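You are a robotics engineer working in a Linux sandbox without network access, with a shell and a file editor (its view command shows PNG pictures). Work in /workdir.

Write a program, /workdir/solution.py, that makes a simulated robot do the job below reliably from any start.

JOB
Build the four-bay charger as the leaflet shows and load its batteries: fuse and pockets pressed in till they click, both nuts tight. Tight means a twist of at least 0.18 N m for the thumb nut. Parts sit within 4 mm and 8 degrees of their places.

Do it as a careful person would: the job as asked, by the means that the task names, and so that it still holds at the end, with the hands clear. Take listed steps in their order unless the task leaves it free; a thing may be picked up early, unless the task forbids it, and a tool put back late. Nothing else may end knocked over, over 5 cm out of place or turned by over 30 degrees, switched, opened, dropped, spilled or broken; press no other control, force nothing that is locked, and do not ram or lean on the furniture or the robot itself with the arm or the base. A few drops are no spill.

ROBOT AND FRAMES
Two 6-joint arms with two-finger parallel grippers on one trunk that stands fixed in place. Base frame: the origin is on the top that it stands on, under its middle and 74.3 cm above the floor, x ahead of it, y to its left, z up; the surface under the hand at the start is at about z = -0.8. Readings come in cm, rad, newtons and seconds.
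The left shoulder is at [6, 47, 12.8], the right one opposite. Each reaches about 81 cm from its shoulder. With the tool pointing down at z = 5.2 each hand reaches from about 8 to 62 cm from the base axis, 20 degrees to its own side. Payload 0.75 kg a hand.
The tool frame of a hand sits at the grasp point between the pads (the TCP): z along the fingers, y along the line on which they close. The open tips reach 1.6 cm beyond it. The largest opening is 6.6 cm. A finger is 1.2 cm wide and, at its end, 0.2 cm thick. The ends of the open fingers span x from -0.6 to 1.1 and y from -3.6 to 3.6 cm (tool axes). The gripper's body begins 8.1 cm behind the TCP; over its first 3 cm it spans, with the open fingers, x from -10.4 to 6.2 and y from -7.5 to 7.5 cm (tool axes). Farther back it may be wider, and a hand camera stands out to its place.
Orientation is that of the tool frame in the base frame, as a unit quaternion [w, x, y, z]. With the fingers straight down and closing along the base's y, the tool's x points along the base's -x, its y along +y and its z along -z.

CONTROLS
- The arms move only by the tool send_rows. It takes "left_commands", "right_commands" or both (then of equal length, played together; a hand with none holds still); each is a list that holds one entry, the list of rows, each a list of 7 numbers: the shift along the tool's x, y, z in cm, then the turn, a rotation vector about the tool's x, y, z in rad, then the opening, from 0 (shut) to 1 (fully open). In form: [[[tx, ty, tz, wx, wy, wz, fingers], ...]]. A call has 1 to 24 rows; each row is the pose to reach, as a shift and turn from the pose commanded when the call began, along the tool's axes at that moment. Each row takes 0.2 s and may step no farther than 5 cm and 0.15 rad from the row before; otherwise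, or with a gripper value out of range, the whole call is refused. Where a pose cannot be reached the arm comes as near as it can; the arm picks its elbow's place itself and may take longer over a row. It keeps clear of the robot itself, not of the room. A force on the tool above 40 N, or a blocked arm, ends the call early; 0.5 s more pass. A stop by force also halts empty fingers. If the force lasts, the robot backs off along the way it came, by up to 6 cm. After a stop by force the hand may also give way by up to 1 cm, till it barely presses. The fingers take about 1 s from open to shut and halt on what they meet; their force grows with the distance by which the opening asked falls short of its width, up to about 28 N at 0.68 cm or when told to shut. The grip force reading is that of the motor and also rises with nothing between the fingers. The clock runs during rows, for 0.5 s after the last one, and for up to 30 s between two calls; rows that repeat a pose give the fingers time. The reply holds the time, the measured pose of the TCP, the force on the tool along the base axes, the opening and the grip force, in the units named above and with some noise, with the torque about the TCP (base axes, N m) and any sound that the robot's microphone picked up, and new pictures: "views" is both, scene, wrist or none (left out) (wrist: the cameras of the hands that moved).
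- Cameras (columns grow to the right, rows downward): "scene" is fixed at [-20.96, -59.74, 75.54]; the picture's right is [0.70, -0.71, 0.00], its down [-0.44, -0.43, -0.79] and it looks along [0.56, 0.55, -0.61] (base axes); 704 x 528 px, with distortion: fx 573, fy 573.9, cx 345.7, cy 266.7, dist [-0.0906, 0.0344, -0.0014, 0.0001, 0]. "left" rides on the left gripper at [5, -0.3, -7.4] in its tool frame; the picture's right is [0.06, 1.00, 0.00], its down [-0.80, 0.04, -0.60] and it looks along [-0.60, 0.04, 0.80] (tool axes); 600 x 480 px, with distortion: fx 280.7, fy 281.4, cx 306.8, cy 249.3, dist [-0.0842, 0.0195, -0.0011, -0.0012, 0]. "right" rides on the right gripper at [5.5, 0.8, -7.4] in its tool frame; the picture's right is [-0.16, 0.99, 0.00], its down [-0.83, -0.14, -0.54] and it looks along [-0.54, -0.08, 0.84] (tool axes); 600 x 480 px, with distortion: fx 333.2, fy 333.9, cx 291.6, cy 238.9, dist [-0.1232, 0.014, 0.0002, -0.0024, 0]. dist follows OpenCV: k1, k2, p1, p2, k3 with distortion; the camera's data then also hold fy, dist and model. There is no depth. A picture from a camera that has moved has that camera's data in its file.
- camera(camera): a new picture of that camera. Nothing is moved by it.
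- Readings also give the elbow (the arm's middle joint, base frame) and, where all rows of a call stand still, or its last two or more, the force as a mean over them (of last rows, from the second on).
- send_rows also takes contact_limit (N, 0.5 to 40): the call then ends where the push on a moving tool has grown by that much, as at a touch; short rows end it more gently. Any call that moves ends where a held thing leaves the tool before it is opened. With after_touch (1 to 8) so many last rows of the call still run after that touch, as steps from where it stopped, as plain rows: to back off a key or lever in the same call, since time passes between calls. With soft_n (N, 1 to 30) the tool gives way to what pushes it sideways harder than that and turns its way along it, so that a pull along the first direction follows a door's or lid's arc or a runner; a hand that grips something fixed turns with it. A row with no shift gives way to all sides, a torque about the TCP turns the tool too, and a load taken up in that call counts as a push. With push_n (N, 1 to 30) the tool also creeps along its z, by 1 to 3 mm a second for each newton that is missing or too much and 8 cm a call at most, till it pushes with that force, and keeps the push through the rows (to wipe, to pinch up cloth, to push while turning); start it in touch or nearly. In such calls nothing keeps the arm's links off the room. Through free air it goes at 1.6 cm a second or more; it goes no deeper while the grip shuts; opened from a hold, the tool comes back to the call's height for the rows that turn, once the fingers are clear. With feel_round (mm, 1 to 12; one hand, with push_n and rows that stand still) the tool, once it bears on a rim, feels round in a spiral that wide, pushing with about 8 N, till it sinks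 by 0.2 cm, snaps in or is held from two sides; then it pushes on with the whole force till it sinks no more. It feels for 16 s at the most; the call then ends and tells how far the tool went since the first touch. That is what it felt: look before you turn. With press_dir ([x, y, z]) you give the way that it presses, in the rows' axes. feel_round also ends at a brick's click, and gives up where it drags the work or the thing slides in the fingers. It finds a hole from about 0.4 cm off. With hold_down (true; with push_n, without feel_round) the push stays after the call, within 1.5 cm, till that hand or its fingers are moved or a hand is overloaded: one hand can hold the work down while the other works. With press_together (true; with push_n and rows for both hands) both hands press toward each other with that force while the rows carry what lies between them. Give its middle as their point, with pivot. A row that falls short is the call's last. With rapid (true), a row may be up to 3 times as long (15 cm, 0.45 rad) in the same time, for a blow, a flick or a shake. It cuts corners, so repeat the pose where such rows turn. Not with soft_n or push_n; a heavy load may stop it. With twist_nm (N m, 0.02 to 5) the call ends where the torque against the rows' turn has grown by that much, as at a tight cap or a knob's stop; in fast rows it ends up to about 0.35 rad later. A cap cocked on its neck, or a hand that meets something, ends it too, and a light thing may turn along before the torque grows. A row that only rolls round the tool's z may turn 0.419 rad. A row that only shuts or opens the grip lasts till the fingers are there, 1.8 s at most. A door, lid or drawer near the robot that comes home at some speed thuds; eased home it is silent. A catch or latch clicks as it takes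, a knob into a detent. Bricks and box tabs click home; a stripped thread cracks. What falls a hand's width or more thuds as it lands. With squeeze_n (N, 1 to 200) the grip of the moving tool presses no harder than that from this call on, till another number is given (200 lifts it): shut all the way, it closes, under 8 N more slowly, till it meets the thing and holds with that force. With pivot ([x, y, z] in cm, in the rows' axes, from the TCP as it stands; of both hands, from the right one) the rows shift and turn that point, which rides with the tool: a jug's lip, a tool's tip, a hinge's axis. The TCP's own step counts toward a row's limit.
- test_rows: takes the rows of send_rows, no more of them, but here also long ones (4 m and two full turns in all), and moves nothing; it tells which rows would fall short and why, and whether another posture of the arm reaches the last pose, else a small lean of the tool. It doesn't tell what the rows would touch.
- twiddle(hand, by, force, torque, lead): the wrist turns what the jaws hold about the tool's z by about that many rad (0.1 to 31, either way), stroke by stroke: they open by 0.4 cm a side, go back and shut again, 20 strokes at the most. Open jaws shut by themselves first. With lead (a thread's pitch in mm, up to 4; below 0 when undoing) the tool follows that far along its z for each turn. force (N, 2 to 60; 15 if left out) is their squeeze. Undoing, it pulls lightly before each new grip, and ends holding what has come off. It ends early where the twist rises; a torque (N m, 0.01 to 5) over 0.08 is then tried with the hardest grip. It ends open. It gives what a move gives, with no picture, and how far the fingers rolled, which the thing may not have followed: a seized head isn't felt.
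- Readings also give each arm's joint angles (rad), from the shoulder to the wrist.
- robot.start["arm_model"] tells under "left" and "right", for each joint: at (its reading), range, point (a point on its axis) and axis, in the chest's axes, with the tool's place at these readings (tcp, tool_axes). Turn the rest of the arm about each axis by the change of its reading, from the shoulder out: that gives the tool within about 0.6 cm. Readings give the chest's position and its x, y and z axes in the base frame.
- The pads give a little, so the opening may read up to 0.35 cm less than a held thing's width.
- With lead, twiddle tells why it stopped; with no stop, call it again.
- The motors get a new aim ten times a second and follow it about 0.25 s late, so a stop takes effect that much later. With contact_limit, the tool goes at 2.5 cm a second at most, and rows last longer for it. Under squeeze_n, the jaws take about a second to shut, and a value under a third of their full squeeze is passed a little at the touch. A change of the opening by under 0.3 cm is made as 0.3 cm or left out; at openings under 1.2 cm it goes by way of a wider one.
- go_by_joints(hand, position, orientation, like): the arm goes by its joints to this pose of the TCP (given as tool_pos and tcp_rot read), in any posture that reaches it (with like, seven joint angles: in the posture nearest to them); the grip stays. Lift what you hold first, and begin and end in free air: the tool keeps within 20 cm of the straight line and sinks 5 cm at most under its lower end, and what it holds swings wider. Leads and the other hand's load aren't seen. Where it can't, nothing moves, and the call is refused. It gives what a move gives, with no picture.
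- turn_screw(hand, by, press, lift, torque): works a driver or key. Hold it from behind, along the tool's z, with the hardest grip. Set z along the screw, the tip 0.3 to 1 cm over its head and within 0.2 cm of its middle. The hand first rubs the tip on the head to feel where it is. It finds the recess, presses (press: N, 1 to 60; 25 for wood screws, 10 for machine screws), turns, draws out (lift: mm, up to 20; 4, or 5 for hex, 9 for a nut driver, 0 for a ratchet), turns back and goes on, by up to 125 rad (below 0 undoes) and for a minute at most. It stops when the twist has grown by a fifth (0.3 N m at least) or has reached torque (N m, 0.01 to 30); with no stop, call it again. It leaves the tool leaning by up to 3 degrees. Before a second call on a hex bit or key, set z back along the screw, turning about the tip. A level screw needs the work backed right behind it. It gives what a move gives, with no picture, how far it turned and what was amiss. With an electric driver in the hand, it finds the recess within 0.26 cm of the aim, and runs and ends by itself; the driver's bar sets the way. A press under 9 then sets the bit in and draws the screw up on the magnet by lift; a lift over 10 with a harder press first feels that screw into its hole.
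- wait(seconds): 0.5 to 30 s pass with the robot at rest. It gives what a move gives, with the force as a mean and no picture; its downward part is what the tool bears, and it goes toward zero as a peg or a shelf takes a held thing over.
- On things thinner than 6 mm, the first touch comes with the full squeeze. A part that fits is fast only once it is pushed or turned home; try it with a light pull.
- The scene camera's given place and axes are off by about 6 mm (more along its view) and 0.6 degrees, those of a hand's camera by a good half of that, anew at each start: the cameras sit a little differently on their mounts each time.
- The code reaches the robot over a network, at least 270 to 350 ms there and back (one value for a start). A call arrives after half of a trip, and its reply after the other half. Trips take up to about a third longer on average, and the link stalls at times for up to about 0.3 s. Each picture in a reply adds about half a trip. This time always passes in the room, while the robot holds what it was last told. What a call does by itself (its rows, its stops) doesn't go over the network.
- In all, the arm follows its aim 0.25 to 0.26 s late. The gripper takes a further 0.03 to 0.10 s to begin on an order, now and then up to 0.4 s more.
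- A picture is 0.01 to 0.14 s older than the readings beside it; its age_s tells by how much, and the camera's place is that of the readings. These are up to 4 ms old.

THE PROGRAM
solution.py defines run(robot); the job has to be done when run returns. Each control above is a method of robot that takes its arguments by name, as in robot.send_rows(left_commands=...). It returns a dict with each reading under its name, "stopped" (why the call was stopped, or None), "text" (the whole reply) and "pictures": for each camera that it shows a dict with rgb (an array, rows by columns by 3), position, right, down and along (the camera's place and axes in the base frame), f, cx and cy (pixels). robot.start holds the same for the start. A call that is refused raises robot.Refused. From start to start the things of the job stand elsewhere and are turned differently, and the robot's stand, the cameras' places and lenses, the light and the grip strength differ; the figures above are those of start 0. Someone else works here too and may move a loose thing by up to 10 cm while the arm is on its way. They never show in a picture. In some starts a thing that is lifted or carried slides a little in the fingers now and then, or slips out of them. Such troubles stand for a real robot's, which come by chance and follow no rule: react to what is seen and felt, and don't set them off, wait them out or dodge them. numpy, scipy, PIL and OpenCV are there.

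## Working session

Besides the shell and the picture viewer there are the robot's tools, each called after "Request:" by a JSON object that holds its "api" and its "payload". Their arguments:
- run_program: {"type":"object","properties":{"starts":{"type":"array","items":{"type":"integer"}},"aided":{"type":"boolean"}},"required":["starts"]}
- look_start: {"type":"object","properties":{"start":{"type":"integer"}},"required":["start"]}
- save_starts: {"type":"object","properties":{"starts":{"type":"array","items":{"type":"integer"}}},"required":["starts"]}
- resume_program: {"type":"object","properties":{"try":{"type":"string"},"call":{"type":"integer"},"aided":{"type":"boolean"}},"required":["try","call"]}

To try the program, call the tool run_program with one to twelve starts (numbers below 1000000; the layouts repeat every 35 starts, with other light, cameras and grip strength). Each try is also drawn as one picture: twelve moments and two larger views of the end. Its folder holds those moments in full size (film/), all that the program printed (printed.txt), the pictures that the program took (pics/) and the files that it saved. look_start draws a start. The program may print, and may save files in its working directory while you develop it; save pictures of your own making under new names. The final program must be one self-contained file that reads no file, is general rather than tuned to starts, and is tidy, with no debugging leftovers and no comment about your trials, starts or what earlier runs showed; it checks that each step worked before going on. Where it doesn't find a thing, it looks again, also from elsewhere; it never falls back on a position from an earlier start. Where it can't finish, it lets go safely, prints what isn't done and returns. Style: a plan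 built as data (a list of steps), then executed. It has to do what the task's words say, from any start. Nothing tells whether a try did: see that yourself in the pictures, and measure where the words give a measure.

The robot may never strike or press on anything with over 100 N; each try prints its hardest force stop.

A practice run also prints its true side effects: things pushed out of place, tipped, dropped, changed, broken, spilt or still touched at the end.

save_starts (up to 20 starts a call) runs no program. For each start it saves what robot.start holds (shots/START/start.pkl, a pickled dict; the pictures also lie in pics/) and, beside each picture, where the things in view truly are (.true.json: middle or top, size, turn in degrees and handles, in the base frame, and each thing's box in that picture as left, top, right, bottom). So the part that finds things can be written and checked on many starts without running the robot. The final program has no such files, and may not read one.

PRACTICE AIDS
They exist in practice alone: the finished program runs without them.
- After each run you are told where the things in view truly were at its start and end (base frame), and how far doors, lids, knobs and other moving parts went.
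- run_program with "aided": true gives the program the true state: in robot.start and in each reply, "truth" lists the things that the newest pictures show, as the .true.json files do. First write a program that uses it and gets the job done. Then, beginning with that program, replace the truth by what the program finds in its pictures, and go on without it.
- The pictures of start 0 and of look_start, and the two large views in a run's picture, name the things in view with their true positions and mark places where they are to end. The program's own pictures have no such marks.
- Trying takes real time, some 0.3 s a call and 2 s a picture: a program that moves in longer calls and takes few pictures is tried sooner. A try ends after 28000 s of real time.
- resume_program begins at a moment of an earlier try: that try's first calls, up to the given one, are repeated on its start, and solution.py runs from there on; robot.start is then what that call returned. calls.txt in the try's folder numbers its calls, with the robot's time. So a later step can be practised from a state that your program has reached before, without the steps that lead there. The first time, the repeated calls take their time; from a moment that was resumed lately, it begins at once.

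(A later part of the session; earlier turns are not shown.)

```bash
cd /workdir && cat src/a_geometry.py src/b_models.py
```

```text
"""Builds the four-bay charger and loads its batteries.

The hand cameras find the parts by fitting solid models to their pictures.  One
Kalman filter holds the parts' poses and the errors of both arms.  Each step of
PLAN fetches a part, passes it from hand to hand where it has to be turned over
or is out of reach, sets it into its seat and checks that it sits there.
"""
import functools
import itertools
import math
from dataclasses import dataclass, field

import cv2
import numpy as np
from scipy import ndimage
from scipy.sparse.csgraph import dijkstra
from scipy.spatial import ConvexHull
from scipy.spatial.transform import Rotation

# --------------------------------------------------------------------------
# Poses (4 x 4 matrices; lengths in cm, angles in rad)
# --------------------------------------------------------------------------

DEG = math.pi / 180
X, Y, Z = np.eye(3)


def rot(vector):
    return cv2.Rodrigues(np.asarray(vector, float))[0]


def rotvec(matrix):
    axis = np.array([matrix[2, 1] - matrix[1, 2], matrix[0, 2] - matrix[2, 0],
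                     matrix[1, 0] - matrix[0, 1]]) / 2
    sine = math.sqrt(axis @ axis)
    cosine = (matrix[0, 0] + matrix[1, 1] + matrix[2, 2] - 1) / 2
    if sine > 1e-4:
        return axis * (math.atan2(sine, cosine) / sine)
    return axis if cosine > 0 else Rotation.from_matrix(matrix[:3, :3]).as_rotvec()


def pose(place=(0, 0, 0), turn=None):
    matrix = np.eye(4)
    matrix[:3, 3] = place
    if turn is not None:
        matrix[:3, :3] = turn
    return matrix


def turned(vector):
    return pose(turn=rot(vector))


def inverse(matrix):
    back = matrix[:3, :3].T
    return pose(-back @ matrix[:3, 3], back)


def nudge(twist):
    """The pose made of a shift and a rotation vector."""
    return pose(twist[:3], rot(twist[3:6]))


def between(first, second):
    """The shift and rotation vector that lead from one pose to another, in the first one's axes."""
    step = inverse(first) @ second
    return np.concatenate([step[:3, 3], rotvec(step)])


def shifted(matrix, shift):
    return pose(shift) @ matrix


def carry(matrix, points):
    return np.asarray(points) @ matrix[:3, :3].T + matrix[:3, 3]


def norm(vector):
    return np.sqrt(np.sum(np.square(vector), axis=-1))


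def unit(vector):
    return vector / np.maximum(norm(vector), 1e-12)[..., None]


def angle(first, second):
    return math.acos(np.clip(unit(first) @ unit(second), -1, 1))


# --------------------------------------------------------------------------
# Solid models
# --------------------------------------------------------------------------

class Solid:
    """A convex piece of one colour."""

    def __init__(self, corners, colour, outlined=True):
        self.corners = np.asarray(corners, float)
        self.colour = colour
        self.outlined = outlined

    def moved(self, matrix):
        return Solid(carry(matrix, self.corners), self.colour, self.outlined)

    def faces_and_edges(self):
        hull = ConvexHull(self.corners)
        same = np.abs(hull.equations[:, None] - hull.equations[None]).max(2) < 1e-6
        firsts, face = np.unique(same.argmax(1), return_inverse=True)
        edges = [(*np.delete(hull.simplices[i], k), face[i], face[j])
                 for i, around in enumerate(hull.neighbors)
                 for k, j in enumerate(around) if face[i] < face[j]]
        return hull.equations[firsts], np.array(edges)


class Model:
    """A set of solids, made ready for casting rays, outlining and measuring distances."""

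    def __init__(self, solids):
        self.solids = solids
        shapes = [solid.faces_and_edges() for solid in solids]
        self.planes = [planes for planes, _ in shapes]
        self.corners = np.concatenate([solid.corners for solid in solids])
        self.colours = np.array([solid.colour for solid in solids], float)
        self.low, self.high = self.corners.min(0), self.corners.max(0)
        self.middle = (self.low + self.high) / 2
        self.radius = norm(self.corners - self.middle).max()
        self.lows = np.array([solid.corners.min(0) for solid in solids])
        self.highs = np.array([solid.corners.max(0) for solid in solids])
        self.middles, self.radii = (self.lows + self.highs) / 2, norm(self.highs - self.lows) / 2
        ends, sides, first = [np.zeros((0, 2), int)], [np.zeros((0, 2, 4))], 0
        for solid, (planes, edges) in zip(solids, shapes):
            if solid.outlined:
                ends.append(edges[:, :2] + first)
                sides.append(planes[edges[:, 2:]])
            first += len(solid.corners)
        self.edge_ends, self.edge_sides = np.concatenate(ends), np.concatenate(sides)
        self.sharp = (self.edge_sides[:, 0, :3] * self.edge_sides[:, 1, :3]).sum(1) < 0.6
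        counts = np.array([len(planes) for planes in self.planes])
        self.batches = []
        for members in (np.flatnonzero(counts <= 8), np.flatnonzero(counts > 8)):
            if len(members):
                padded = [np.resize(self.planes[i], (counts[members].max(), 4)) for i in members]
                self.batches.append((members, np.array(padded)))

    def cast(self, eye, rays):
        """For unit rays from one point: which hit, how far off, on what colour and normal."""
        hits = []
        for members, planes in self.batches:
            toward = self.middles[members] - eye
            along = rays @ toward.T
            ray, solid = np.nonzero(along ** 2 > norm(toward) ** 2 - self.radii[members] ** 2)
            slope = np.einsum("nfk,nk->nf", planes[solid, :, :3], rays[ray]) + 1e-12
            crossing = -(planes[..., :3] @ eye + planes[..., 3])[solid] / slope
            entering = np.where(slope < 0, crossing, -np.inf)
            face, enters = entering.argmax(1), entering.max(1)
            hit = (enters < np.where(slope > 0, crossing, np.inf).min(1)) & (enters > 0)
            index = members[solid[hit]]
            hits.append((ray[hit], enters[hit] - 1e-6 * index, self.colours[index],
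                         planes[solid[hit], face[hit], :3]))
        ray, far, colour, normal = (np.concatenate(column) for column in zip(*hits))
        order = np.lexsort((far, ray))
        nearest = order[np.diff(ray[order], prepend=-1) > 0]
        return ray[nearest], far[nearest], colour[nearest], normal[nearest]


def block(xs, ys, zs, colour, outlined=True):
    return Solid(list(itertools.product(xs, ys, zs)), colour, outlined)


def box(x, y, length, width, zs, colour, outlined=True):
    return block((x - length / 2, x + length / 2), (y - width / 2, y + width / 2), zs, colour, outlined)


def cone(x, y, rings, colour, outlined=True, sides=20):
    """A round solid through rings given as (diameter, height)."""
    turns = np.arange(sides) * 2 * math.pi / sides
    return Solid([(x + d / 2 * math.cos(a), y + d / 2 * math.sin(a), z) for d, z in rings for a in turns],
                 colour, outlined)


def rod(x, y, diameter, zs, colour, outlined=True):
    return cone(x, y, [(diameter, z) for z in zs], colour, outlined)


def loft(rings, colour, rounding=0.0):
    """A solid through rectangles given as (length, width, height), with rounded corners."""
    turns = np.linspace(0, math.pi / 2, 3 if rounding else 1)
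    return Solid([(a * (length / 2 + rounding * (math.cos(t) - 1)), b * (width / 2 + rounding * (math.sin(t) - 1)), z)
                  for length, width, z in rings for a in (-1, 1) for b in (-1, 1) for t in turns], colour)


def frame(x, y, length, width, wall, zs, colour):
    """Four walls round an opening of the given length and width."""
    return [piece for side in (-1, 1) for piece in (
        box(x + side * (length + wall) / 2, y, wall, width + 2 * wall, zs, colour),
        box(x, y + side * (width + wall) / 2, length + 2 * wall, wall, zs, colour))]


def ring(x, y, bore, diameter, zs, colour, sides=16):
    step = 2 * math.pi / sides
    return [Solid([(x + d / 2 * math.cos(a), y + d / 2 * math.sin(a), z)
                   for d in (bore, diameter) for a in (k * step, (k + 1) * step) for z in zs], colour)
            for k in range(sides)]


TABLE, METAL, BLACK, SLATE, GREY = (165, 165, 165), (170, 170, 162), (38, 38, 38), (75, 84, 92), (70, 72, 78)
GREEN, IVORY, ORANGE, BLUE = (35, 95, 45), (185, 180, 155), (235, 130, 30), (45, 80, 145)
TEAL, YELLOW, WHITE, LABEL = (40, 140, 135), (190, 160, 50), (215, 215, 215), (115, 115, 110)

PLATE, RACK_FLOOR, COVER_TOP, POCKET_FOOT, POCKET_FLOOR = 0.4, 0.6, 5.3, 0.8, 1.0
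CARD_SEATS = [(-6.0 + 3.2 * k, -3.5) for k in range(4)]
FUSE_SEAT, SUPPLY_SEAT, FAN_SEAT, CAPACITOR_SEAT = (6.8, -3.5), (-2.8, 3.7), (4.0, 3.7), (6.9, 4.0)
STUDS = [(-8.8, 0.0), (8.8, 0.0)]
POSTS = list(itertools.product((-9.6, 9.6), (-6.6, 6.6)))
BAYS = list(itertools.product((-4.1, 4.1), (4.7, -4.7)))


def chassis_solids():
    solids = [box(0, 0, 21, 15, (0, PLATE), METAL)]
    for seat in CARD_SEATS:
        solids += frame(*seat, 0.85, 4.74, 0.2, (PLATE, PLATE + 0.97), BLACK)
    solids += frame(*FUSE_SEAT, 0.42, 2.26, 0.35, (PLATE, PLATE + 1.17), BLACK)
    solids.append(box(*FUSE_SEAT, 0.5, 2.3, (PLATE, PLATE + 0.02), BLACK, False))
    solids += frame(*SUPPLY_SEAT, 8.56, 4.16, 0.2, (PLATE, PLATE + 0.76), BLACK)
    solids += frame(*FAN_SEAT, 1.35, 4.15, 0.2, (PLATE, PLATE + 0.96), BLACK)
    solids += ring(*CAPACITOR_SEAT, 2.18, 2.69, (PLATE, PLATE + 0.89), BLACK)
    for stud in STUDS:
        solids += [rod(*stud, 1.0, (PLATE, 5.4), METAL), cone(*stud, [(0.48, 5.4), (0.48, 7.1), (0.3, 7.4)], METAL)]
    return solids + [box(*post, 1.0, 1.0, (PLATE, PLATE + 0.68), METAL) for post in POSTS]


def chassis_bulk():
    """Boxes as (x, y, length, width, bottom, top)."""
    return ([(0, 0, 21, 15, 0, PLATE), (*FUSE_SEAT, 1.15, 3.0, 0, 1.6), (*SUPPLY_SEAT, 9.0, 4.6, 0, 1.2),
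             (*FAN_SEAT, 1.8, 4.6, 0, 1.4), (*CAPACITOR_SEAT, 2.6, 2.6, 0, 1.3)]
            + [(*seat, 1.25, 5.15, 0, 1.4) for seat in CARD_SEATS] + [(*post, 1, 1, 0, 1.6) for post in POSTS]
            + [(*stud, side, side, 0, top) for stud in STUDS for side, top in ((0.9, 5.4), (0.5, 7.4))])


def cover_solids():
    top = (COVER_TOP - 0.03, COVER_TOP)
    solids = frame(0, 0, 20.4, 14.4, 0.3, (0, COVER_TOP), SLATE)
    solids += [block((-10.5, 10.5), ys, top, SLATE) for ys in ((-7.5, -5.63), (-3.77, 3.77), (5.63, 7.5))]
    solids += [block(xs, (-7.5, 7.5), top, SLATE) for xs in ((-10.5, -7.15), (-1.05, 1.05), (7.15, 10.5))]
    solids += [rod(*stud, 0.84, (COVER_TOP - 0.02, COVER_TOP + 0.005), BLACK) for stud in STUDS]
    return solids + [loft([(7.82, 1.23, COVER_TOP), (7.82, 1.23, 7.54), (7.5, 0.9, 7.7)], BLACK),
                     box(0, 0, 20.4, 14.4, (0, 0.01), SLATE, False)]


def card_solids():
    return [box(0, 0, 0.7, 4.6, (0, 1.15), IVORY), box(0, 0, 0.16, 4.6, (1.15, 4.0), GREEN),
            box(0, 0, 0.8, 2.2, (2.07, 3.8), BLACK)]


def supply_solids():
    holes = [box(0.7 * i, 0.8 * j - 1.2, 0.34, 0.34, (3.3, 3.405), BLACK) for i in range(-5, 6) for j in range(4)]
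    return [box(0, 0, 8.4, 4.0, (0, 3.4), METAL), box(0, 0, 4.0, 4.01, (1.1, 2.6), YELLOW)] + holes


def fan_solids():
    return [box(0, 0, 1.2, 4.0, (0, 4.0), BLACK)]


def capacitor_solids():
    return [rod(0, 0, 2.0, (0, 3.44), BLUE), rod(0, 0, 1.55, (3.0, 3.5), WHITE)]


def fuse_solids():
    return [box(0, 0, 0.36, 2.2, (0, 1.18), METAL), box(0, 0, 0.84, 2.9, (1.18, 3.38), ORANGE)]


def nut_solids():
    return [rod(0, 0, 2.33, (0.35, 1.6), WHITE), rod(0, 0, 1.5, (0, 0.35), WHITE, False),
            rod(0, 0, 0.63, (-0.005, 1.605), BLACK)]


def pocket_solids():
    return ([loft([(5.62, 1.34, 0), (6.02, 1.74, 0.2), (6.02, 1.74, 0.82)], BLACK),
             box(0, 0, 6.74, 2.27, (0.82, POCKET_FLOOR), BLACK, False)]
            + frame(0, 0, 6.12, 1.65, 0.31, (0.82, 3.43), BLACK))


def pack_solids():
    return [loft([(5.9, 1.46, 0), (5.9, 1.46, 7.15), (5.4, 0.96, 7.4)], BLACK, 0.44),
            loft([(5.95, 1.5, 6.46), (5.95, 1.5, 6.95)], TEAL, 0.44),
            block((-2.06, 2.06), (-0.74, 0), (1.8, 6.2), LABEL)]


def rack_solids(length, width, pitch, slot, wall, height, slots=4):
    return [box(0, 0, length, width, (0, RACK_FLOOR), GREY)] + [
        piece for k in range(slots)
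        for piece in frame(pitch * (k - (slots - 1) / 2), 0, *slot, wall, (RACK_FLOOR, height), GREY)]


def half_turns(*axes):
    return [np.eye(4)] + [turned(math.pi * axis) for axis in axes]


class Kind:
    """A sort of thing: its looks, the boxes that bound it, and the turns that leave it the same."""

    def __init__(self, name, solids, bulk=None, twins=2, mass=0.02):
        self.name, self.model, self.mass = name, Model(solids), mass
        extent = self.model.high - self.model.low
        x, y, length, width, bottom, top = np.array(bulk or [(0, 0, *extent[:2], 0, extent[2])], float).T
        self.middles = np.stack([x, y, (bottom + top) / 2], 1)
        self.halves = np.stack([length, width, top - bottom], 1) / 2
        self.round = twins > 4
        self.twins = [turned(Z * 2 * math.pi * k / twins) for k in range(twins)]
        steps = [np.linspace(-1, 1, int(min(side / 0.8, 7)) + 2) for side in extent]
        grid = np.array(list(itertools.product(*steps)))
        self.shell = self.model.middle + grid[np.abs(grid).max(1) == 1] * extent / 2


CHASSIS = Kind("chassis", chassis_solids(), chassis_bulk(), twins=1)
COVER = Kind("cover", cover_solids(), [(0, 0, 21, 15, 0, COVER_TOP), (0, 0, 7.8, 1.2, 0, 7.7)], twins=1, mass=0.2)
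CARD = Kind("card", card_solids(), [(0, 0, 0.7, 4.6, 0, 1.2), (0, 0, 0.4, 4.6, 0, 4), (0, 0, 0.8, 2.2, 0, 3.8)])
SUPPLY = Kind("power supply", supply_solids(), mass=0.1)
FAN = Kind("fan", fan_solids())
CAPACITOR = Kind("capacitor", capacitor_solids(), twins=12)
FUSE = Kind("fuse", fuse_solids(), [(0, 0, 0.4, 2.2, 0, 1.2), (0, 0, 0.9, 2.9, 1.2, 3.4)])
NUT = Kind("nut", nut_solids(), twins=12)
POCKET = Kind("pocket", pocket_solids())
PACK = Kind("pack", pack_solids(), twins=1, mass=0.08)
CARD_RACK = Kind("card rack", rack_solids(13.6, 6.32, 3.6, (0.7, 4.6), 0.45, 1.6))
PACK_RACK = Kind("pack rack", rack_solids(17.43, 7.69, 4.6, (1.72, 6.16), 0.35, 2.2))
HOLDER = Kind("fuse holder", rack_solids(2.4, 3.9, 0, (0.5, 2.3), 0.4, 1.6, slots=1))

FULL_OPENING = 6.6
FINGER_TIP = 1.65
FINGER_OUTLINE = [(-0.21, 0, FINGER_TIP), (0.78, 0, FINGER_TIP), (-0.21, 0.16, FINGER_TIP), (0.78, 0.16, FINGER_TIP),
                  (3.0, 0.6, -5), (-2.6, 0.67, -5), (2.2, 3.1, -5), (-2.6, 3.1, -5), (-2.6, 0.8, -8), (-2.6, 3, -8)]
FINGERS = {side: Model([Solid(np.array(FINGER_OUTLINE) * (1, side, 1), BLACK, False)]) for side in (-1, 1)}


def finger_balls():
    """Balls (x, y, z, radius) that fill the finger on the tool's +y side when the grip is shut."""
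    balls = []
    for back in (0.1, 0.5, 1.0, 1.7, 2.6, 3.7, 5.1, 6.7, 8.4):
        radius = min(0.08 + 0.175 * back, 1.25)
        first, last = max(-0.21 - 0.36 * back, -2.4), min(0.78 + 0.29 * back, 2.9)
        balls += [(x, 0.1 * back + radius, FINGER_TIP - back, radius)
                  for x in np.linspace(first + 0.7 * radius, last - 0.7 * radius, 3)]
    return np.array(balls)


FINGER_BALLS = finger_balls()
PALM_BALLS = np.array([(0, y, -8.7, 2.2) for y in (-5.7, -2.9, 0, 2.9, 5.7)]
                      + [(-1.5, 0, -11.2, 3.3), (-5.5, 0, -11.5, 2.6), (-8.2, -1, -11.9, 2.8), (-8.2, 1, -11.9, 2.8),
                         (3.3, 0, -9.0, 1.8)])
# The robot's own feet as boxes (x, y, length, width, bottom, top): about a shoulder, and about the trunk.
ARM_FOOT = [(-5.0, 0, 31, 21, -1, 1.0), (0, 0, 14, 14, 0, 9), (0, 0, 10, 10, 0, 15), (-12, 0, 14, 11, 0, 6)]
TRUNK = [(0, 0, 10, 7, -1, 4), (0, 0, 7, 10, -1, 4), (-1, 0, 8, 7, 0, 13), (-8, 0, 14, 6, 0, 30), (-20, 0, 26, 14, 0, 90)]
```

```bash
cd /workdir && cat src/c_vision.py src/d_chain.py
```

```text
# --------------------------------------------------------------------------
# Fitting a model to a picture
# --------------------------------------------------------------------------

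@dataclass
class Body:
    """A model at a pose and a size."""
    model: Model
    pose: np.ndarray
    size: float = 1.0

    def seen_from(self, viewpoint):
        return Body(self.model, inverse(viewpoint) @ self.pose, self.size)

    def changed(self, step):
        return Body(self.model, self.pose @ nudge(step), self.size + step[6])

    def points(self, local):
        return carry(self.pose, np.asarray(local) * self.size)

    @property
    def middle(self):
        return self.points(self.model.middle)

    @property
    def radius(self):
        return self.model.radius * self.size


class Picture:
    """One camera picture with its lens."""

    def __init__(self, data):
        self.raw = np.ascontiguousarray(data["rgb"], np.uint8)
        self.focal = np.array([data["f"], data.get("fy", data["f"])], float)
        self.centre = np.array([data["cx"], data["cy"]], float) - PIXEL_OFFSET
        self.lens = np.array(data.get("dist", np.zeros(5)), float)
        self.extent = np.array(self.raw.shape[1::-1])
        left, _, right = np.linalg.svd(np.array([data["right"], data["down"], data["along"]], float).T)
        self.read_pose = pose(data["position"], left @ right)
        self.layers = {}

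    def project(self, points):
        depth = np.maximum(points[..., 2], 1e-3)
        x, y = points[..., 0] / depth, points[..., 1] / depth
        k1, k2, p1, p2, k3 = self.lens
        r2 = np.minimum(x * x + y * y, 3.0)
        radial = 1 + r2 * (k1 + r2 * (k2 + r2 * k3)) + 2 * (p1 * np.clip(y, -2, 2) + p2 * np.clip(x, -2, 2))
        return np.stack([x * radial + p2 * r2, y * radial + p1 * r2], -1) * self.focal + self.centre

    def slopes(self, points):
        """How the points' pixels move with the points: n x 2 x 3."""
        moved = self.project(points[:, None] + 1e-3 * np.eye(3)) - self.project(points)[:, None]
        return moved.transpose(0, 2, 1) * 1e3

    def rays(self, pixels):
        pixels = np.asarray(pixels, float)
        rays = np.concatenate([(pixels - self.centre) / self.focal, np.ones_like(pixels[..., :1])], -1)
        for _ in range(12):
            rays[..., :2] += (pixels - self.project(rays)) / self.focal
        return unit(rays)

    def holds(self, pixels, margin=3):
        return ((pixels >= margin) & (pixels <= self.extent - 1 - margin)).all(-1)

    def smooth(self, blur):
        if blur not in self.layers:
            self.layers[blur] = cv2.GaussianBlur(self.raw.astype(np.float32), (0, 0), blur)
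        return self.layers[blur]

    def colours(self, pixels, blur=0.7):
        flat = np.asarray(pixels, np.float32).reshape(-1, 2)
        grid = np.resize(flat, (len(flat) // 256 + 1, 256, 2))
        found = cv2.remap(self.smooth(blur), grid, None, cv2.INTER_LINEAR, borderMode=cv2.BORDER_REPLICATE)
        return found.reshape(-1, 3)[:len(flat)].reshape(*np.shape(pixels)[:-1], 3)


PIXEL_OFFSET = 0.0


def cast(bodies, rays):
    """Distance, colour, normal and body number of what unit rays from the origin meet first."""
    far, owner = np.full(len(rays), 1e3), np.full(len(rays), -1)
    colour, normal = np.tile(np.array(TABLE, float), (len(rays), 1)), np.zeros((len(rays), 3))
    for number, body in enumerate(bodies):
        middle, axes = body.middle, body.pose[:3, :3]
        beyond = middle @ middle - body.radius ** 2
        near = np.flatnonzero(rays @ middle > math.sqrt(beyond)) if beyond > 0 else np.arange(len(rays))
        if len(near):
            ray, hit_far, hit_colour, hit_normal = body.model.cast(
                -body.pose[:3, 3] @ axes / body.size, rays[near] @ axes)
            first = hit_far * body.size < far[near[ray]]
            ray = near[ray[first]]
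            far[ray], colour[ray] = hit_far[first] * body.size, hit_colour[first]
            normal[ray], owner[ray] = hit_normal[first] @ axes.T, number
    return far, colour, normal, owner


def contrast(first, second):
    """The step from one colour to another, much the same in any light."""
    return (second - first) / ((first + second).mean(-1, keepdims=True) / 2 + 25) / math.sqrt(3)


class Outline:
    """Points on those edges of a body that a picture should show."""

    def __init__(self, picture, body, others, most=500):
        model, axes = body.model, body.pose[:3, :3]
        eye = -body.pose[:3, 3] @ axes / body.size
        facing = model.edge_sides[..., :3] @ eye + model.edge_sides[..., 3] > 0
        edges = np.flatnonzero(np.where(model.sharp, facing.any(1), facing.sum(1) == 1))
        ends = body.points(model.corners[model.edge_ends[edges]])
        lengths = norm(unit(ends[:, 0]) - unit(ends[:, 1])) * picture.focal[0]
        marks = np.arange(0.5, lengths.sum(), max(1.5, lengths.sum() / (12 * most)))
        which = np.searchsorted(np.cumsum(lengths), marks)
        share = (np.cumsum(lengths)[which] - marks) / lengths[which]
        course = ends[which, 1] - ends[which, 0]
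        self.edge, self.share, self.course = edges[which], share, unit(course)
        self.point = ends[which, 0] + share[:, None] * course
        self.pixel = picture.project(self.point)
        shown = np.flatnonzero(picture.holds(self.pixel) & (self.point[:, 2] > 1))
        self.keep(shown[::len(shown) // (2 * most) + 1])
        self.slope = picture.slopes(self.point)
        along = unit(np.einsum("nij,nj->ni", self.slope, self.course))
        self.across = along[:, ::-1] * (1, -1)
        self.judge(body, others)
        local = (self.point - body.pose[:3, 3]) @ axes
        shift = self.slope @ axes
        self.motion = np.concatenate([shift, np.cross(local[:, None], shift),
                                      shift @ local[:, :, None] / body.size], 2)
        self.pull = np.einsum("ni,nij->nj", self.across, self.motion)

    def __len__(self):
        return len(self.point)

    def keep(self, chosen):
        for name, values in vars(self).items():
            setattr(self, name, values[chosen])

    def judge(self, body, others):
        """Drops hidden points and seams, and notes the colour step to expect at the rest."""
        aside = np.zeros_like(self.point)
        aside[:, :2] = np.linalg.solve(self.slope[:, :, :2], self.across[:, :, None])[..., 0]
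        probes = self.point + np.array([-2.5, -0.1, 0.1, 2.5])[:, None, None] * aside
        far, colour, normal, owner = (found.reshape(4, len(self), *found.shape[1:])
                                      for found in cast([body, *others], unit(probes).reshape(-1, 3)))
        distance = norm(self.point)
        step = contrast(colour[1], colour[2])
        self.clear = norm(step) > 0.45
        self.step = np.where(self.clear[:, None], unit(step), unit(np.ones(3)))
        self.usual = np.where(self.clear, 0.25 * np.minimum(norm(step), 1), 0.08)
        shown = (far[1:3].min(0) > distance - 0.12) & (owner[1:3] == 0).any(0)
        shown &= ~((owner > 0) & (far < distance - 1.0)).any(0)
        folded = ((normal[1] * normal[2]).sum(1) < 0.7) | (np.abs(far[1] - far[2]) > 0.3)
        beside = np.stack([contrast(colour[0], colour[1]), contrast(colour[2], colour[3])])
        rival = np.where(self.clear, (beside * self.step).sum(2), norm(beside)).max(0) > 0.4
        self.keep(shown & ~rival & (self.clear | folded | (norm(step) > 0.2)))

    def strength(self, steps):
        """How much colour steps (points x any x 3) look like the expected edges, from 0 to 1."""
        size = np.einsum("nmk,nk->nm", steps, self.step.astype(steps.dtype))
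        size = np.where(self.clear[:, None], np.maximum(size, 0), size) ** 2
        return size / (size + self.usual[:, None] ** 2)

    @property
    def worth(self):
        return np.where(self.clear, 1.0, 0.4)

    def peaks(self, picture, reach):
        """Offsets and strengths of the picture's edges along each point's normal."""
        offsets = np.arange(-reach - 1.5, reach + 1.6, 0.5)
        line = picture.colours(self.pixel[:, None] + offsets[:, None] * self.across[:, None])
        rise = np.abs(np.einsum("nmk,nk->nm", line[:, 4:] - line[:, :-4], self.step))
        before, here, after = rise[:, :-2], rise[:, 1:-1], rise[:, 2:]
        top = (here > before) & (here >= after)
        fine = 0.25 * (after - before) / np.maximum(2 * here - before - after, 1e-6)
        strength = self.strength(contrast(line[:, :-6], line[:, 6:]))
        return offsets[3:-3] + np.where(top, fine, 0), np.where(top, strength, 0)


@dataclass
class Fit:
    """A fitted body, what the picture tells of its pose and size, and how well it matches."""
    body: Body
    information: np.ndarray
    gradient: np.ndarray
    match: float
    points: int
    strain: float

    def told(self, guess, slack):
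        """Information and gradient at the guess, if the fit itself may be off by `slack`."""
        change = np.append(between(guess.pose, self.body.pose), self.body.size - guess.size)
        weaken = np.linalg.inv(np.eye(7) + self.information @ slack)
        return weaken @ self.information, weaken @ (self.gradient + self.information @ change)


def square_root(covariance):
    values, vectors = np.linalg.eigh(covariance)
    return vectors * np.sqrt(np.maximum(values, 1e-12))


def search(picture, outline, root, start):
    """Looks over the whole uncertainty for the change that lays the outline on the picture's edges."""
    outline.keep(slice(None, None, len(outline) // 160 + 1))
    motion = outline.motion @ root
    values, vectors = np.linalg.eigh((outline.pull @ root).T @ (outline.pull @ root) / len(outline))
    spread = np.sqrt(np.maximum(values, 1e-9))
    blur = min(2.0 ** round(math.log2(max(spread[-1] / 3, 1))), 4.0)
    random = np.random.default_rng(0)
    count = int(np.clip(25 * np.prod(np.maximum(1.6 * spread / blur, 1)), 100, 2500))
    tries = start + (random.normal(size=(count, 7)) * np.where(spread > 0.4 * blur, 1.3, 0)) @ vectors.T
    tries[0] = start
    for blur in [b for b in (4.0, 2.0, 1.0) if b <= blur for _ in range(2)]:
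        pixels = (outline.pixel[:, None] + (motion @ tries.T).transpose(0, 2, 1)
                  - (motion @ start)[:, None]).astype(np.float32)
        aside = (1.2 * blur * outline.across[:, None]).astype(np.float32)
        steps = contrast(picture.colours(pixels - aside, blur), picture.colours(pixels + aside, blur))
        score = outline.worth @ outline.strength(steps / 2) / outline.worth.sum() - 0.004 * norm(tries) ** 2
        best = tries[np.argsort(-score)[:10]]
        scatter = np.where(spread > 0.2 * blur, np.minimum(0.6 * blur / spread, 0.6), 0)
        tries = np.concatenate([best, np.repeat(best, 20, 0) + (random.normal(size=(200, 7)) * scatter) @ vectors.T])
    return best[0]


def fit(picture, guess, covariance, others=(), most=500):
    """Fits a body (in the camera's frame) to the picture, given the uncertainty of its pose and size."""
    root, change = square_root(covariance), np.zeros(7)
    outline = Outline(picture, guess, others, most)
    if len(outline) >= 8 and np.mean(norm(outline.pull @ root)) > 1.2:
        change = search(picture, outline, root, change)
        outline = None
    for widths in ((2.5, 2.5, 1.8, 1.8, 1.2), (1.5, 1.2, 1.0, 1.0), (1.0, 0.8, 0.8)):
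        start, body = change, guess.changed(root @ change)
        outline = outline or Outline(picture, body, others, most)
        if len(outline) < 8:
            return Fit(guess, np.zeros((7, 7)), np.zeros(7), 0.0, 0, 0.0)
        offsets, strengths = outline.peaks(picture, 2 * widths[0] + 1)
        pull, rows = outline.pull @ root, np.arange(len(outline))
        trust = outline.worth / (0.35 + 0.1 * np.bincount(outline.edge)[outline.edge])
        for width in widths:
            support = strengths * np.exp(-0.5 * ((offsets - (pull @ (change - start))[:, None]) / width) ** 2)
            best = support.argmax(1)
            offset, weight = offsets[rows, best], support[rows, best] * trust / width ** 2
            change = start + np.linalg.solve((pull.T * weight) @ pull + np.eye(7), pull.T @ (weight * offset) - start)
        last, outline = outline, None
    miss = offset - pull @ (change - start)
    match = last.worth @ (strengths[rows, best] * np.exp(-0.5 * (miss / 1.2) ** 2)) / last.worth.sum()
    return Fit(guess.changed(root @ change), (last.pull.T * weight) @ last.pull, last.pull.T @ (weight * miss),
               float(match), len(last), float(norm(change)))


# --------------------------------------------------------------------------
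# Arm kinematics
# --------------------------------------------------------------------------

def spins(axis, angles):
    """Rotation matrices about a coordinate axis, one for each angle."""
    first, second = (axis + 1) % 3, (axis + 2) % 3
    matrices = np.zeros((*np.shape(angles), 3, 3))
    matrices[..., axis, axis] = 1
    matrices[..., first, first] = matrices[..., second, second] = np.cos(angles)
    matrices[..., second, first] = np.sin(angles)
    matrices[..., first, second] = -np.sin(angles)
    return matrices


class Chain:
    """One arm: waist, shoulder, elbow, forearm roll, wrist bend and wrist roll.  Works on batches."""

    MOVING = [0, 1, 3, 4, 5, 6]

    def __init__(self, description, chest):
        points, axes, at, limits = (np.array(description[key])[self.MOVING]
                                    for key in ("point", "axis", "at", "range"))
        upper, fore, hand = points[2] - points[1], points[4] - points[2], description["tcp"] - points[4]
        self.shoulder = points[1] + chest
        self.upper, self.fore, self.hand = norm(upper), norm(fore), norm(hand)
        self.signs = np.sign([axes[0] @ Z, 1, 1, axes[3] @ fore, 1, axes[5] @ hand])
        self.crook = math.atan2(np.cross(Z, upper) @ axes[1], upper[2]) - at[1]
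        self.low, self.high = limits[:, 0] + 0.03, limits[:, 1] - 0.03
        self.low[2], self.low[4] = self.crook + 0.2, 0.25

    def links(self, q):
        """Elbow, wrist, axes of the forearm, axes after its roll, and the tool's pose."""
        waist = spins(2, q[..., 0])
        elbow = self.shoulder + self.upper * (waist @ spins(1, q[..., 1] + self.crook))[..., 2]
        fore = waist @ spins(1, q[..., 1] + q[..., 2])
        wrist = elbow + self.fore * fore[..., 2]
        rolled = fore @ spins(2, q[..., 3])
        tool = np.zeros((*q.shape[:-1], 4, 4))
        tool[..., :3, :3] = rolled @ spins(1, q[..., 4]) @ spins(2, q[..., 5])
        tool[..., :3, 3], tool[..., 3, 3] = wrist + self.hand * tool[..., :3, 2], 1
        return elbow, wrist, fore, rolled, tool

    def tool(self, q):
        return self.links(q)[-1]

    def solve(self, tool):
        """Joint angles for tool poses; out of reach, the arm is stretched."""
        wrist = tool[..., :3, 3] - self.hand * tool[..., :3, 2] - self.shoulder
        bend = np.arccos(np.clip((norm(wrist) ** 2 - self.upper ** 2 - self.fore ** 2)
                                 / (2 * self.upper * self.fore), -1, 1))
        waist = np.arctan2(wrist[..., 1], wrist[..., 0])
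        lean = (np.arctan2(norm(wrist[..., :2]), wrist[..., 2])
                - np.arctan2(self.fore * np.sin(bend), self.upper + self.fore * np.cos(bend)))
        rest = np.swapaxes(spins(2, waist) @ spins(1, lean + bend), -1, -2) @ tool[..., :3, :3]
        return np.stack([waist, lean - self.crook, bend + self.crook,
                         np.arctan2(rest[..., 1, 2], rest[..., 0, 2]), np.arccos(np.clip(rest[..., 2, 2], -1, 1)),
                         np.arctan2(rest[..., 2, 1], -rest[..., 2, 0])], -1)

    def room(self, q):
        """How far the joints are from their limits."""
        return np.minimum(q - self.low, self.high - q).min(-1)

    def axes(self, q):
        """A point on each joint's axis, the axes, and the tool's pose."""
        elbow, wrist, fore, rolled, tool = self.links(q)
        return (np.array([self.shoulder, self.shoulder, elbow, wrist, wrist, wrist]),
                np.array([Z, fore[:, 1], fore[:, 1], fore[:, 2], rolled[:, 1], tool[:3, 2]]), tool)

    def jacobian(self, q):
        """The tool's shift and turn, in its own axes, for a turn of each joint."""
        points, axes, tool = self.axes(q)
        return np.hstack([np.cross(axes, tool[:3, 3] - points) @ tool[:3, :3], axes @ tool[:3, :3]]).T

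    def torques(self, q, load):
        """Rough torques (N m) of the arm's weight and a load (kg) about the joints."""
        points, axes, tool = self.axes(q)
        masses = np.array([0.0, 0.8, 0.3, 0.4, 0.7, load])
        middles = np.array([points[0], 0.3 * points[1] + 0.7 * points[2], 0.65 * points[2] + 0.35 * points[3],
                            0.15 * points[2] + 0.85 * points[3], carry(tool, -9.5 * Z), tool[:3, 3]])
        levers = (np.cross(Z, middles[None] - points[:, None]) * axes[:, None]).sum(2)
        return np.triu(levers) @ masses * 0.0981
```

```bash
cd /workdir && cat src/e_belief.py src/f_clutter.py src/g_arm.py
```

```text
# --------------------------------------------------------------------------
# What is known of the arms and the parts: one Kalman filter over a tree of frames
# --------------------------------------------------------------------------

def adjoint(matrix):
    """Takes a small shift and turn from a frame's own axes to those of its parent."""
    out = np.zeros((6, 6))
    out[:3, :3] = out[3:, 3:] = matrix[:3, :3]
    out[:3, 3:] = np.cross(matrix[:3, 3], matrix[:3, :3].T).T
    return out


def spread(shift, turn):
    """A covariance from the deviations of a shift (cm) and a turn (degrees)."""
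    return np.diag(np.concatenate([np.ones(3) * shift, np.ones(3) * turn * DEG]) ** 2)


class Unknown:
    """A few numbers or a pose that the filter estimates."""

    def __init__(self, value, index):
        self.value, self.index = np.array(value, float), index

    def correct(self, step):
        self.value = self.value @ nudge(step) if self.value.ndim == 2 else self.value + step


class Belief:
    ROOM = 260

    def __init__(self):
        self.covariance = np.zeros((self.ROOM, self.ROOM))
        self.unknowns = []
        self.sizing = self.add([1.0], [[0.05 ** 2]])
        self.table = Frame(self, None, pose((0, 0, -0.6)), spread((0, 0, 0.7), (0.05, 0.05, 0)))

    @property
    def size(self):
        return float(self.sizing.value[0])

    def add(self, value, covariance):
        start = self.unknowns[-1].index.stop if self.unknowns else 0
        self.unknowns.append(Unknown(value, slice(start, start + len(covariance))))
        self.forget(self.unknowns[-1], covariance)
        return self.unknowns[-1]

    def forget(self, unknown, covariance, kept=0.0):
        """Scales what is known of an unknown by `kept`, and adds fresh uncertainty."""
        self.covariance[unknown.index] *= kept
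        self.covariance[:, unknown.index] *= kept
        self.covariance[unknown.index, unknown.index] += covariance

    def learn(self, jacobian, information, gradient):
        """Takes in a measurement given in information form."""
        cross = self.covariance @ jacobian.T
        gain = cross @ np.linalg.inv(np.eye(len(gradient)) + information @ jacobian @ cross)
        self.covariance -= gain @ information @ cross.T
        self.covariance = (self.covariance + self.covariance.T) / 2
        step = gain @ gradient
        for unknown in self.unknowns:
            unknown.correct(step[unknown.index])

    def relation(self, viewpoint, frame):
        """A frame's pose in another, and how it depends on the unknowns."""
        (first, first_jacobian), (second, second_jacobian) = viewpoint.locate(), frame.locate()
        relative = inverse(first) @ second
        return relative, second_jacobian - adjoint(inverse(relative)) @ first_jacobian


class Frame:
    """A frame at an uncertain pose in its parent."""

    def __init__(self, belief, parent, local, covariance):
        self.belief, self.parent = belief, parent
        self.local = belief.add(local, covariance)

    @property
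    def pose(self):
        return self.local.value if self.parent is None else self.parent.pose @ self.local.value

    def locate(self):
        above, jacobian = self.parent.locate() if self.parent else (np.eye(4), np.zeros((6, Belief.ROOM)))
        jacobian = adjoint(inverse(self.local.value)) @ jacobian
        jacobian[:, self.local.index] += np.eye(6)
        return above @ self.local.value, jacobian

    def attach(self, parent):
        """From now on the frame moves with another parent."""
        relative, jacobian = self.belief.relation(parent, self)
        covariance, index = self.belief.covariance, self.local.index
        rows = jacobian @ covariance
        covariance[index], covariance[:, index] = rows, rows.T
        covariance[index, index] = rows @ jacobian.T
        self.parent, self.local.value = parent, relative

    def loosen(self, covariance, about=None, kept=1.0):
        """Adds uncertainty, given in the frame `about` (by default level axes at the frame's place)."""
        about = pose(self.pose[:3, 3]) if about is None else about
        mapping = adjoint(inverse(self.pose) @ about)
        self.belief.forget(self.local, mapping @ covariance @ mapping.T, kept)

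    def put(self, parent, where, covariance):
        """Starts afresh from a pose in the base frame."""
        self.parent, self.local.value = parent, inverse(parent.pose) @ where
        self.loosen(covariance, kept=0.0)


class Joints:
    """The frame at the end of an arm's joints, whose readings are off and whose links sag."""

    OFFSETS = np.diag((np.array([1.5, 1.0, 1.5, 3.5, 1.5, 3.0]) * DEG) ** 2)
    SAGS = np.diag((np.array([0.0, 0.04, 0.3, 0.5, 0.7, 0.0]) * DEG) ** 2)

    def __init__(self, belief, chain):
        self.chain, self.read, self.load = chain, np.zeros(6), 0.0
        self.offset = belief.add(np.zeros(6), self.OFFSETS)
        self.sag = belief.add(np.array([0.0, 0.01, 0.2, 0.3, 0.2, 0.0]) * DEG, self.SAGS)
        self.torques = np.zeros(6)

    def set(self, read, load):
        self.read, self.load, self.torques = read, load, self.chain.torques(read, load)

    def true_for(self, read, load):
        return read + self.offset.value + self.sag.value * self.chain.torques(read, load)

    @property
    def true(self):
        return self.read + self.offset.value + self.sag.value * self.torques

    def reading_for(self, true):
        return true - self.offset.value - self.sag.value * self.chain.torques(true - self.offset.value, self.load)

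    @property
    def pose(self):
        return self.chain.tool(self.true)

    def locate(self):
        jacobian, columns = np.zeros((6, Belief.ROOM)), self.chain.jacobian(self.true)
        jacobian[:, self.offset.index], jacobian[:, self.sag.index] = columns, columns * self.torques
        return self.pose, jacobian


# --------------------------------------------------------------------------
# Keeping clear of things
# --------------------------------------------------------------------------

def boxes_at(where, middles, halves, rounding=0.0):
    """Rows of (middle, half sides, rounding, axes) for boxes given in the frame `where`."""
    count = len(middles)
    return np.hstack([carry(where, middles), np.broadcast_to(halves, (count, 3)),
                      np.broadcast_to(rounding, count)[:, None], np.tile(where[:3, :3].ravel(), (count, 1))])


def upright_boxes(where, bulk):
    x, y, length, width, bottom, top = np.array(bulk, float).reshape(-1, 6).T
    return boxes_at(where, np.stack([x, y, (bottom + top) / 2], 1), np.stack([length, width, top - bottom], 1) / 2)


def ball_boxes(balls):
    return boxes_at(np.eye(4), balls[:, :3], 0.0, balls[:, 3])


def placed_balls(where, balls):
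    """Balls given in a frame, for one pose of that frame or for many."""
    middles = balls[:, :3] @ np.swapaxes(where[..., :3, :3], -1, -2) + where[..., None, :3, 3]
    return np.concatenate([middles, np.broadcast_to(balls[:, 3:], (*middles.shape[:-1], 1))], -1)


def ball_gaps(first, second):
    """The least distance between two sets of balls."""
    one, other = first[..., :3], second[..., :3]
    squares = ((one ** 2).sum(-1)[..., :, None] + (other ** 2).sum(-1)[..., None, :]
               - 2 * one @ np.swapaxes(other, -1, -2))
    return (np.sqrt(np.abs(squares)) - first[..., :, None, 3] - second[..., None, :, 3]).min((-1, -2))


class Clutter:
    """Rounded boxes over a level floor."""

    FAR = 3.0

    def __init__(self, boxes, floor):
        self.boxes, self.floor = np.concatenate(boxes).astype(np.float32), floor
        self.axes = self.boxes[:, 7:].reshape(-1, 3, 3)
        reach = (np.abs(self.axes) @ self.boxes[:, 3:6, None])[..., 0] + self.boxes[:, 6:7] + self.FAR
        self.lows, self.highs = self.boxes[:, :3] - reach, self.boxes[:, :3] + reach

    def gaps(self, balls):
        """Each ball's distance from the nearest surface, up to FAR."""
        flat = balls.reshape(-1, 4).astype(np.float32)
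        gaps = np.minimum(flat[:, 2] - flat[:, 3] - self.floor, self.FAR).astype(np.float32)
        for first in range(0, len(flat), 20000):
            points, radii = flat[first:first + 20000, :3], flat[first:first + 20000, 3:]
            near = np.ones((len(points), len(self.boxes)), bool)
            for axis in range(3):
                near &= points[:, axis, None] + radii > self.lows[:, axis]
                near &= points[:, axis, None] - radii < self.highs[:, axis]
            ball, which = np.nonzero(near)
            boxes = self.boxes[which, :7]
            beyond = np.abs(np.einsum("ni,nij->nj", points[ball] - boxes[:, :3], self.axes[which])) - boxes[:, 3:6]
            distance = norm(np.maximum(beyond, 0)) + np.minimum(beyond.max(1), 0)
            np.minimum.at(gaps, first + ball, distance - boxes[:, 6] - radii[ball, 0])
        return gaps.reshape(balls.shape[:-1])


# --------------------------------------------------------------------------
# Moving an arm
# --------------------------------------------------------------------------

class Trouble(Exception):
    """Something did not go as planned."""


LEVERS = np.array([50, 50, 35, 22, 22, 12])


def stride(first, second):
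    """About how far (cm) the hand goes between two sets of joint angles."""
    return norm((second - first) * LEVERS)


@dataclass(eq=False)
class View:
    """A hand camera's picture and how its arm stood."""
    picture: Picture
    arm: "Arm"
    angles: np.ndarray
    width: float
    load: float
    white: np.ndarray = None

    def window(self):
        return Window(self.arm, self.fingers)

    @property
    def pose(self):
        joints = self.arm.joints
        return joints.chain.tool(joints.true_for(self.angles, self.load)) @ self.arm.camera.local.value

    @property
    def fingers(self):
        return self.arm.fingers_seen(self.width)


class Arm:
    GIVE = np.array([0.0, 2.8, 2.5, 8.0, 8.0, 0.0]) * 1e-3    # rad by which a motor yields to 1 N m
    LEAD = np.array([2.0, 9.0, 4.0, 2.5, 2.5, 2.0]) * 1e-3    # rad by which an aim must lead to beat friction
    WOBBLE = spread(0.04, 0.08)                               # what the model of the arm leaves unexplained
    BERTH = 2.0                                               # cm kept from everything on the way

    def __init__(self, rig, side):
        start, belief = rig.robot.start, rig.belief
        self.rig, self.side = rig, side
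        self.chain = Chain(start["arm_model"][side], np.array(start["chest position"]))
        self.joints = Joints(belief, self.chain)
        self.tool = Frame(belief, self.joints, np.eye(4), self.WOBBLE)
        self.held = None
        self.read(start)
        self.lens = Picture(start["pictures"][side])
        self.mount = inverse(self.chain.tool(self.joints.read)) @ self.lens.read_pose
        self.camera = Frame(belief, self.tool, self.mount, spread((0.35, 0.35, 0.7), 0.4))
        self.opening = self.width
        self.guess_aim()

    # ---- readings

    def stand(self, angles, load):
        moved = stride(angles, self.joints.read)
        if moved > 0:
            kept = 0.8 * math.exp(-moved / 15)
            self.tool.local.value = nudge(kept * between(np.eye(4), self.tool.local.value))
            self.rig.belief.forget(self.tool.local, (1 - kept ** 2) * self.WOBBLE, kept)
        self.joints.set(angles, load)

    def read(self, reply):
        self.stand(np.array(reply[f"{self.side}_joint angles"])[Chain.MOVING] * self.chain.signs,
                   self.held.kind.mass if self.held else 0.0)
        self.width = reply[f"{self.side}_grip_width"]
        self.force = np.array(reply[f"{self.side}_ft_force"])

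    def guess_aim(self):
        """After a call that stopped or steered by itself, the motors' aim is only known roughly."""
        self.aim, self.aim_known = self.aim_for(self.joints.true), False

    def aim_for(self, true):
        """The joint angles to ask for, so that the arm comes to rest at `true`."""
        return self.joints.reading_for(true) - self.GIVE * self.chain.torques(true, self.joints.load)

    def angles_for(self, tool):
        return self.chain.solve(tool @ inverse(self.tool.local.value))

    # ---- shape

    def fingers_seen(self, width):
        """The fingers, in the camera's frame."""
        return [Body(model, inverse(self.camera.local.value) @ pose(side * width / 2 * Y))
                for side, model in FINGERS.items()]

    def hand_balls(self, width):
        finger = FINGER_BALLS + (0, width / 2, 0, 0)
        return np.vstack([finger, finger * (1, -1, 1, 1), PALM_BALLS, [*carry(self.mount, -Z), 1.9]])

    def limb_balls(self, angles):
        """Balls along the upper arm (4), the forearm (7) and the wrist (2)."""
        elbow, wrist, _, _, tool = self.chain.links(angles)
        shoulder = np.broadcast_to(self.chain.shoulder, elbow.shape)
        middles = np.concatenate([np.linspace(shoulder, elbow, 7, axis=-2)[..., 3:, :],
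                                  np.linspace(elbow, wrist, 9, axis=-2)[..., 1:, :],
                                  (wrist + 4.5 * tool[..., :3, 2])[..., None, :]], -2)
        radii = np.array([5.0] * 4 + [3.0] * 3 + [3.8] * 6)[:, None]
        return np.concatenate([middles, np.broadcast_to(radii, (*middles.shape[:-1], 1))], -1)

    def load_balls(self):
        """Points on what the hand holds, in the tool's frame."""
        if not self.held:
            return np.zeros((0, 4))
        return np.pad(carry(self.held.frame.local.value, self.held.kind.shell * self.rig.belief.size), ((0, 0), (0, 1)))

    def balls(self):
        return np.vstack([placed_balls(self.tool.pose, self.hand_balls(self.width)), self.limb_balls(self.joints.true)])

    def gaps(self, angles, clutter, width=None, loaded=True):
        """For each set of joint angles, the arm's distance from the clutter and from itself."""
        hand = self.hand_balls(self.width if width is None else width)
        moved = placed_balls(self.chain.tool(angles), np.vstack([hand, self.load_balls()]) if loaded else hand)
        limbs = self.limb_balls(angles)
        own = ball_gaps(moved[..., 2 * len(FINGER_BALLS):len(hand), :], limbs[..., :10, :])
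        return np.minimum(clutter.gaps(np.concatenate([moved, limbs], -2)).min(-1), own)

    # ---- motion

    def call(self, control, **arguments):
        return self.rig.call(control, **arguments)

    def play(self, aims, **options):
        """Sends joint angles as rows; returns the last reply."""
        for first in range(0, len(aims), 24):
            some, origin = aims[first:first + 24], self.chain.tool(self.aim)
            fingers = float(np.clip(self.opening / FULL_OPENING, 0, 1))
            rows = [[*between(origin, tool).tolist(), fingers] for tool in self.chain.tool(np.array(some))]
            reply = self.call("send_rows", **{f"{self.side}_commands": [rows]}, **options)
            self.aim = some[-1]
            if reply["stopped"] or "push_n" in options:
                self.guess_aim()
                break
        return reply

    def rows_along(self, corners, pace):
        """Joint angles, one set for a row, from the present aim through the corners."""
        aims = [self.aim]
        for corner in corners:
            tools = self.chain.tool(np.linspace(aims[-1], corner, 9))
            steps = 8 * np.array([between(first, second) for first, second in zip(tools, tools[1:])])
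            count = int(max(norm(steps[:, :3]).max() / pace, norm(steps[:, 3:]).max() / 0.135)) + 1
            aims += list(np.linspace(aims[-1], corner, count + 1)[1:]) + [corner]
        return aims[1:-1]

    def renew_aim(self):
        """Tells the arm a whole pose again, so that its aim is known."""
        self.aim = self.aim_for(self.joints.true)
        tool = self.chain.tool(self.aim)
        like = np.insert(self.aim * self.chain.signs, 2, 0.0)
        try:
            reply = self.call("go_by_joints", hand=self.side, position=tool[:3, 3].tolist(), like=like.tolist(),
                              orientation=np.roll(Rotation.from_matrix(tool[:3, :3]).as_quat(), 1).tolist())
            self.aim_known = not reply["stopped"]
        except self.rig.robot.Refused:
            pass

    def route(self, goal, clutter):
        """Corners of a clear way to the goal, from a roadmap whose edges are checked when needed."""
        ends, random = np.array([self.joints.true, goal]), self.rig.random
        allowed = self.gaps(ends, clutter) - 0.15

        def clear(angles):
            needed = np.minimum(self.BERTH, (allowed + 0.08 * stride(angles[:, None], ends)).min(1))
            return self.gaps(angles, clutter) >= needed

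        def passable(first, second):
            line = np.linspace(first, second, int(stride(first, second) / 1.5) + 3)
            return clear(line[1::4]).all() and clear(line).all()

        if passable(*ends):
            return [goal]
        for count, scatter in ((40, 1.0), (100, 6.0), (200, 14.0)):
            shares = np.clip(random.uniform(-0.4, 1.4, (count, 1)), 0, 1)
            tools = self.chain.tool(ends[0] + shares * (ends[1] - ends[0]))
            lifts = random.uniform(0.05, 1, (count, 1))
            tools[:, :3, 3] += lifts * (22 * Z + scatter * random.normal(size=(count, 3)))
            nodes = np.clip(self.chain.solve(tools), self.chain.low + 0.05, self.chain.high - 0.05)
            nodes = np.vstack([ends, nodes[clear(nodes)]])
            lengths, checked = stride(nodes[:, None], nodes) + 3, set()
            for _ in range(150):
                before = dijkstra(lengths, indices=1, return_predecessors=True)[1]
                if before[0] < 0:
                    break
                way = [0]
                while way[-1] != 1:
                    way.append(before[way[-1]])
                for edge in zip(way, way[1:]):
                    if edge not in checked and not passable(*nodes[list(edge)]):
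                        lengths[edge] = lengths[edge[::-1]] = 0
                        break
                    checked.add(edge)
                else:
                    return list(nodes[way[1:]])
        raise Trouble(f"the {self.side} arm finds no clear way")

    def travel(self, goal, clutter):
        """Goes round the clutter to the given joint angles."""
        for corner in self.route(goal, clutter):
            if not self.aim_known and self.gaps(self.joints.true, clutter) > 1.5:
                self.renew_aim()
            rows = self.rows_along([self.aim_for(corner)], 2.5 if self.held else 3.5)
            eased = rows[:-1] + [0.3 * ([self.aim] + rows)[-2] + 0.7 * rows[-1], rows[-1]]
            reply = self.play(eased)
            if reply["stopped"] or stride(self.joints.true, corner) > 5:
                self.guess_aim()
                raise Trouble(f"the {self.side} arm was held up on its way ({reply['stopped']})")

    def glide(self, tool, pace=1.0, **options):
        """Moves the tool straight to a pose, leading each joint by what its friction takes."""
        here = self.tool.pose
        step = between(here, tool)
        count = int(max(norm(step[:3]) / pace, norm(step[3:]) / 0.08)) + 1
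        course = self.angles_for(np.array([here @ nudge(step * k / count) for k in range(count + 1)]))
        course = np.clip(np.unwrap(course, axis=0), self.chain.low - 0.02, self.chain.high + 0.02)
        lead, aims = self.aim - self.aim_for(course[0]), []
        for before, angles in zip(course, course[1:]):
            way = np.sign(angles - before) * (np.abs(angles - course[0]) > 8e-4)
            lead = np.where(way * lead < np.abs(way) * self.LEAD, way * self.LEAD, lead)
            aims.append(self.aim_for(angles) + lead)
        return self.play(self.rows_along(aims[:1], 4.0) + aims[1:], **options)

    def set_opening(self, opening, **options):
        self.opening = opening
        return self.play([self.aim] * 2, **options)

    def look(self):
        picture = Picture(self.call("camera", camera=self.side)["pictures"][self.side])
        return View(picture, self, self.joints.read, self.width, self.joints.load)


class Rig:
    """The robot's two arms and the filter that they share."""

    def __init__(self, robot):
        self.robot, self.belief, self.random = robot, Belief(), np.random.default_rng(0)
        self.arms = [Arm(self, side) for side in ("left", "right")]

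    def call(self, control, **arguments):
        reply = getattr(self.robot, control)(**arguments)
        for arm in self.arms:
            if f"{arm.side}_joint angles" in reply:
                arm.read(reply)
        return reply

    def other(self, arm):
        return self.arms[arm is self.arms[0]]
```

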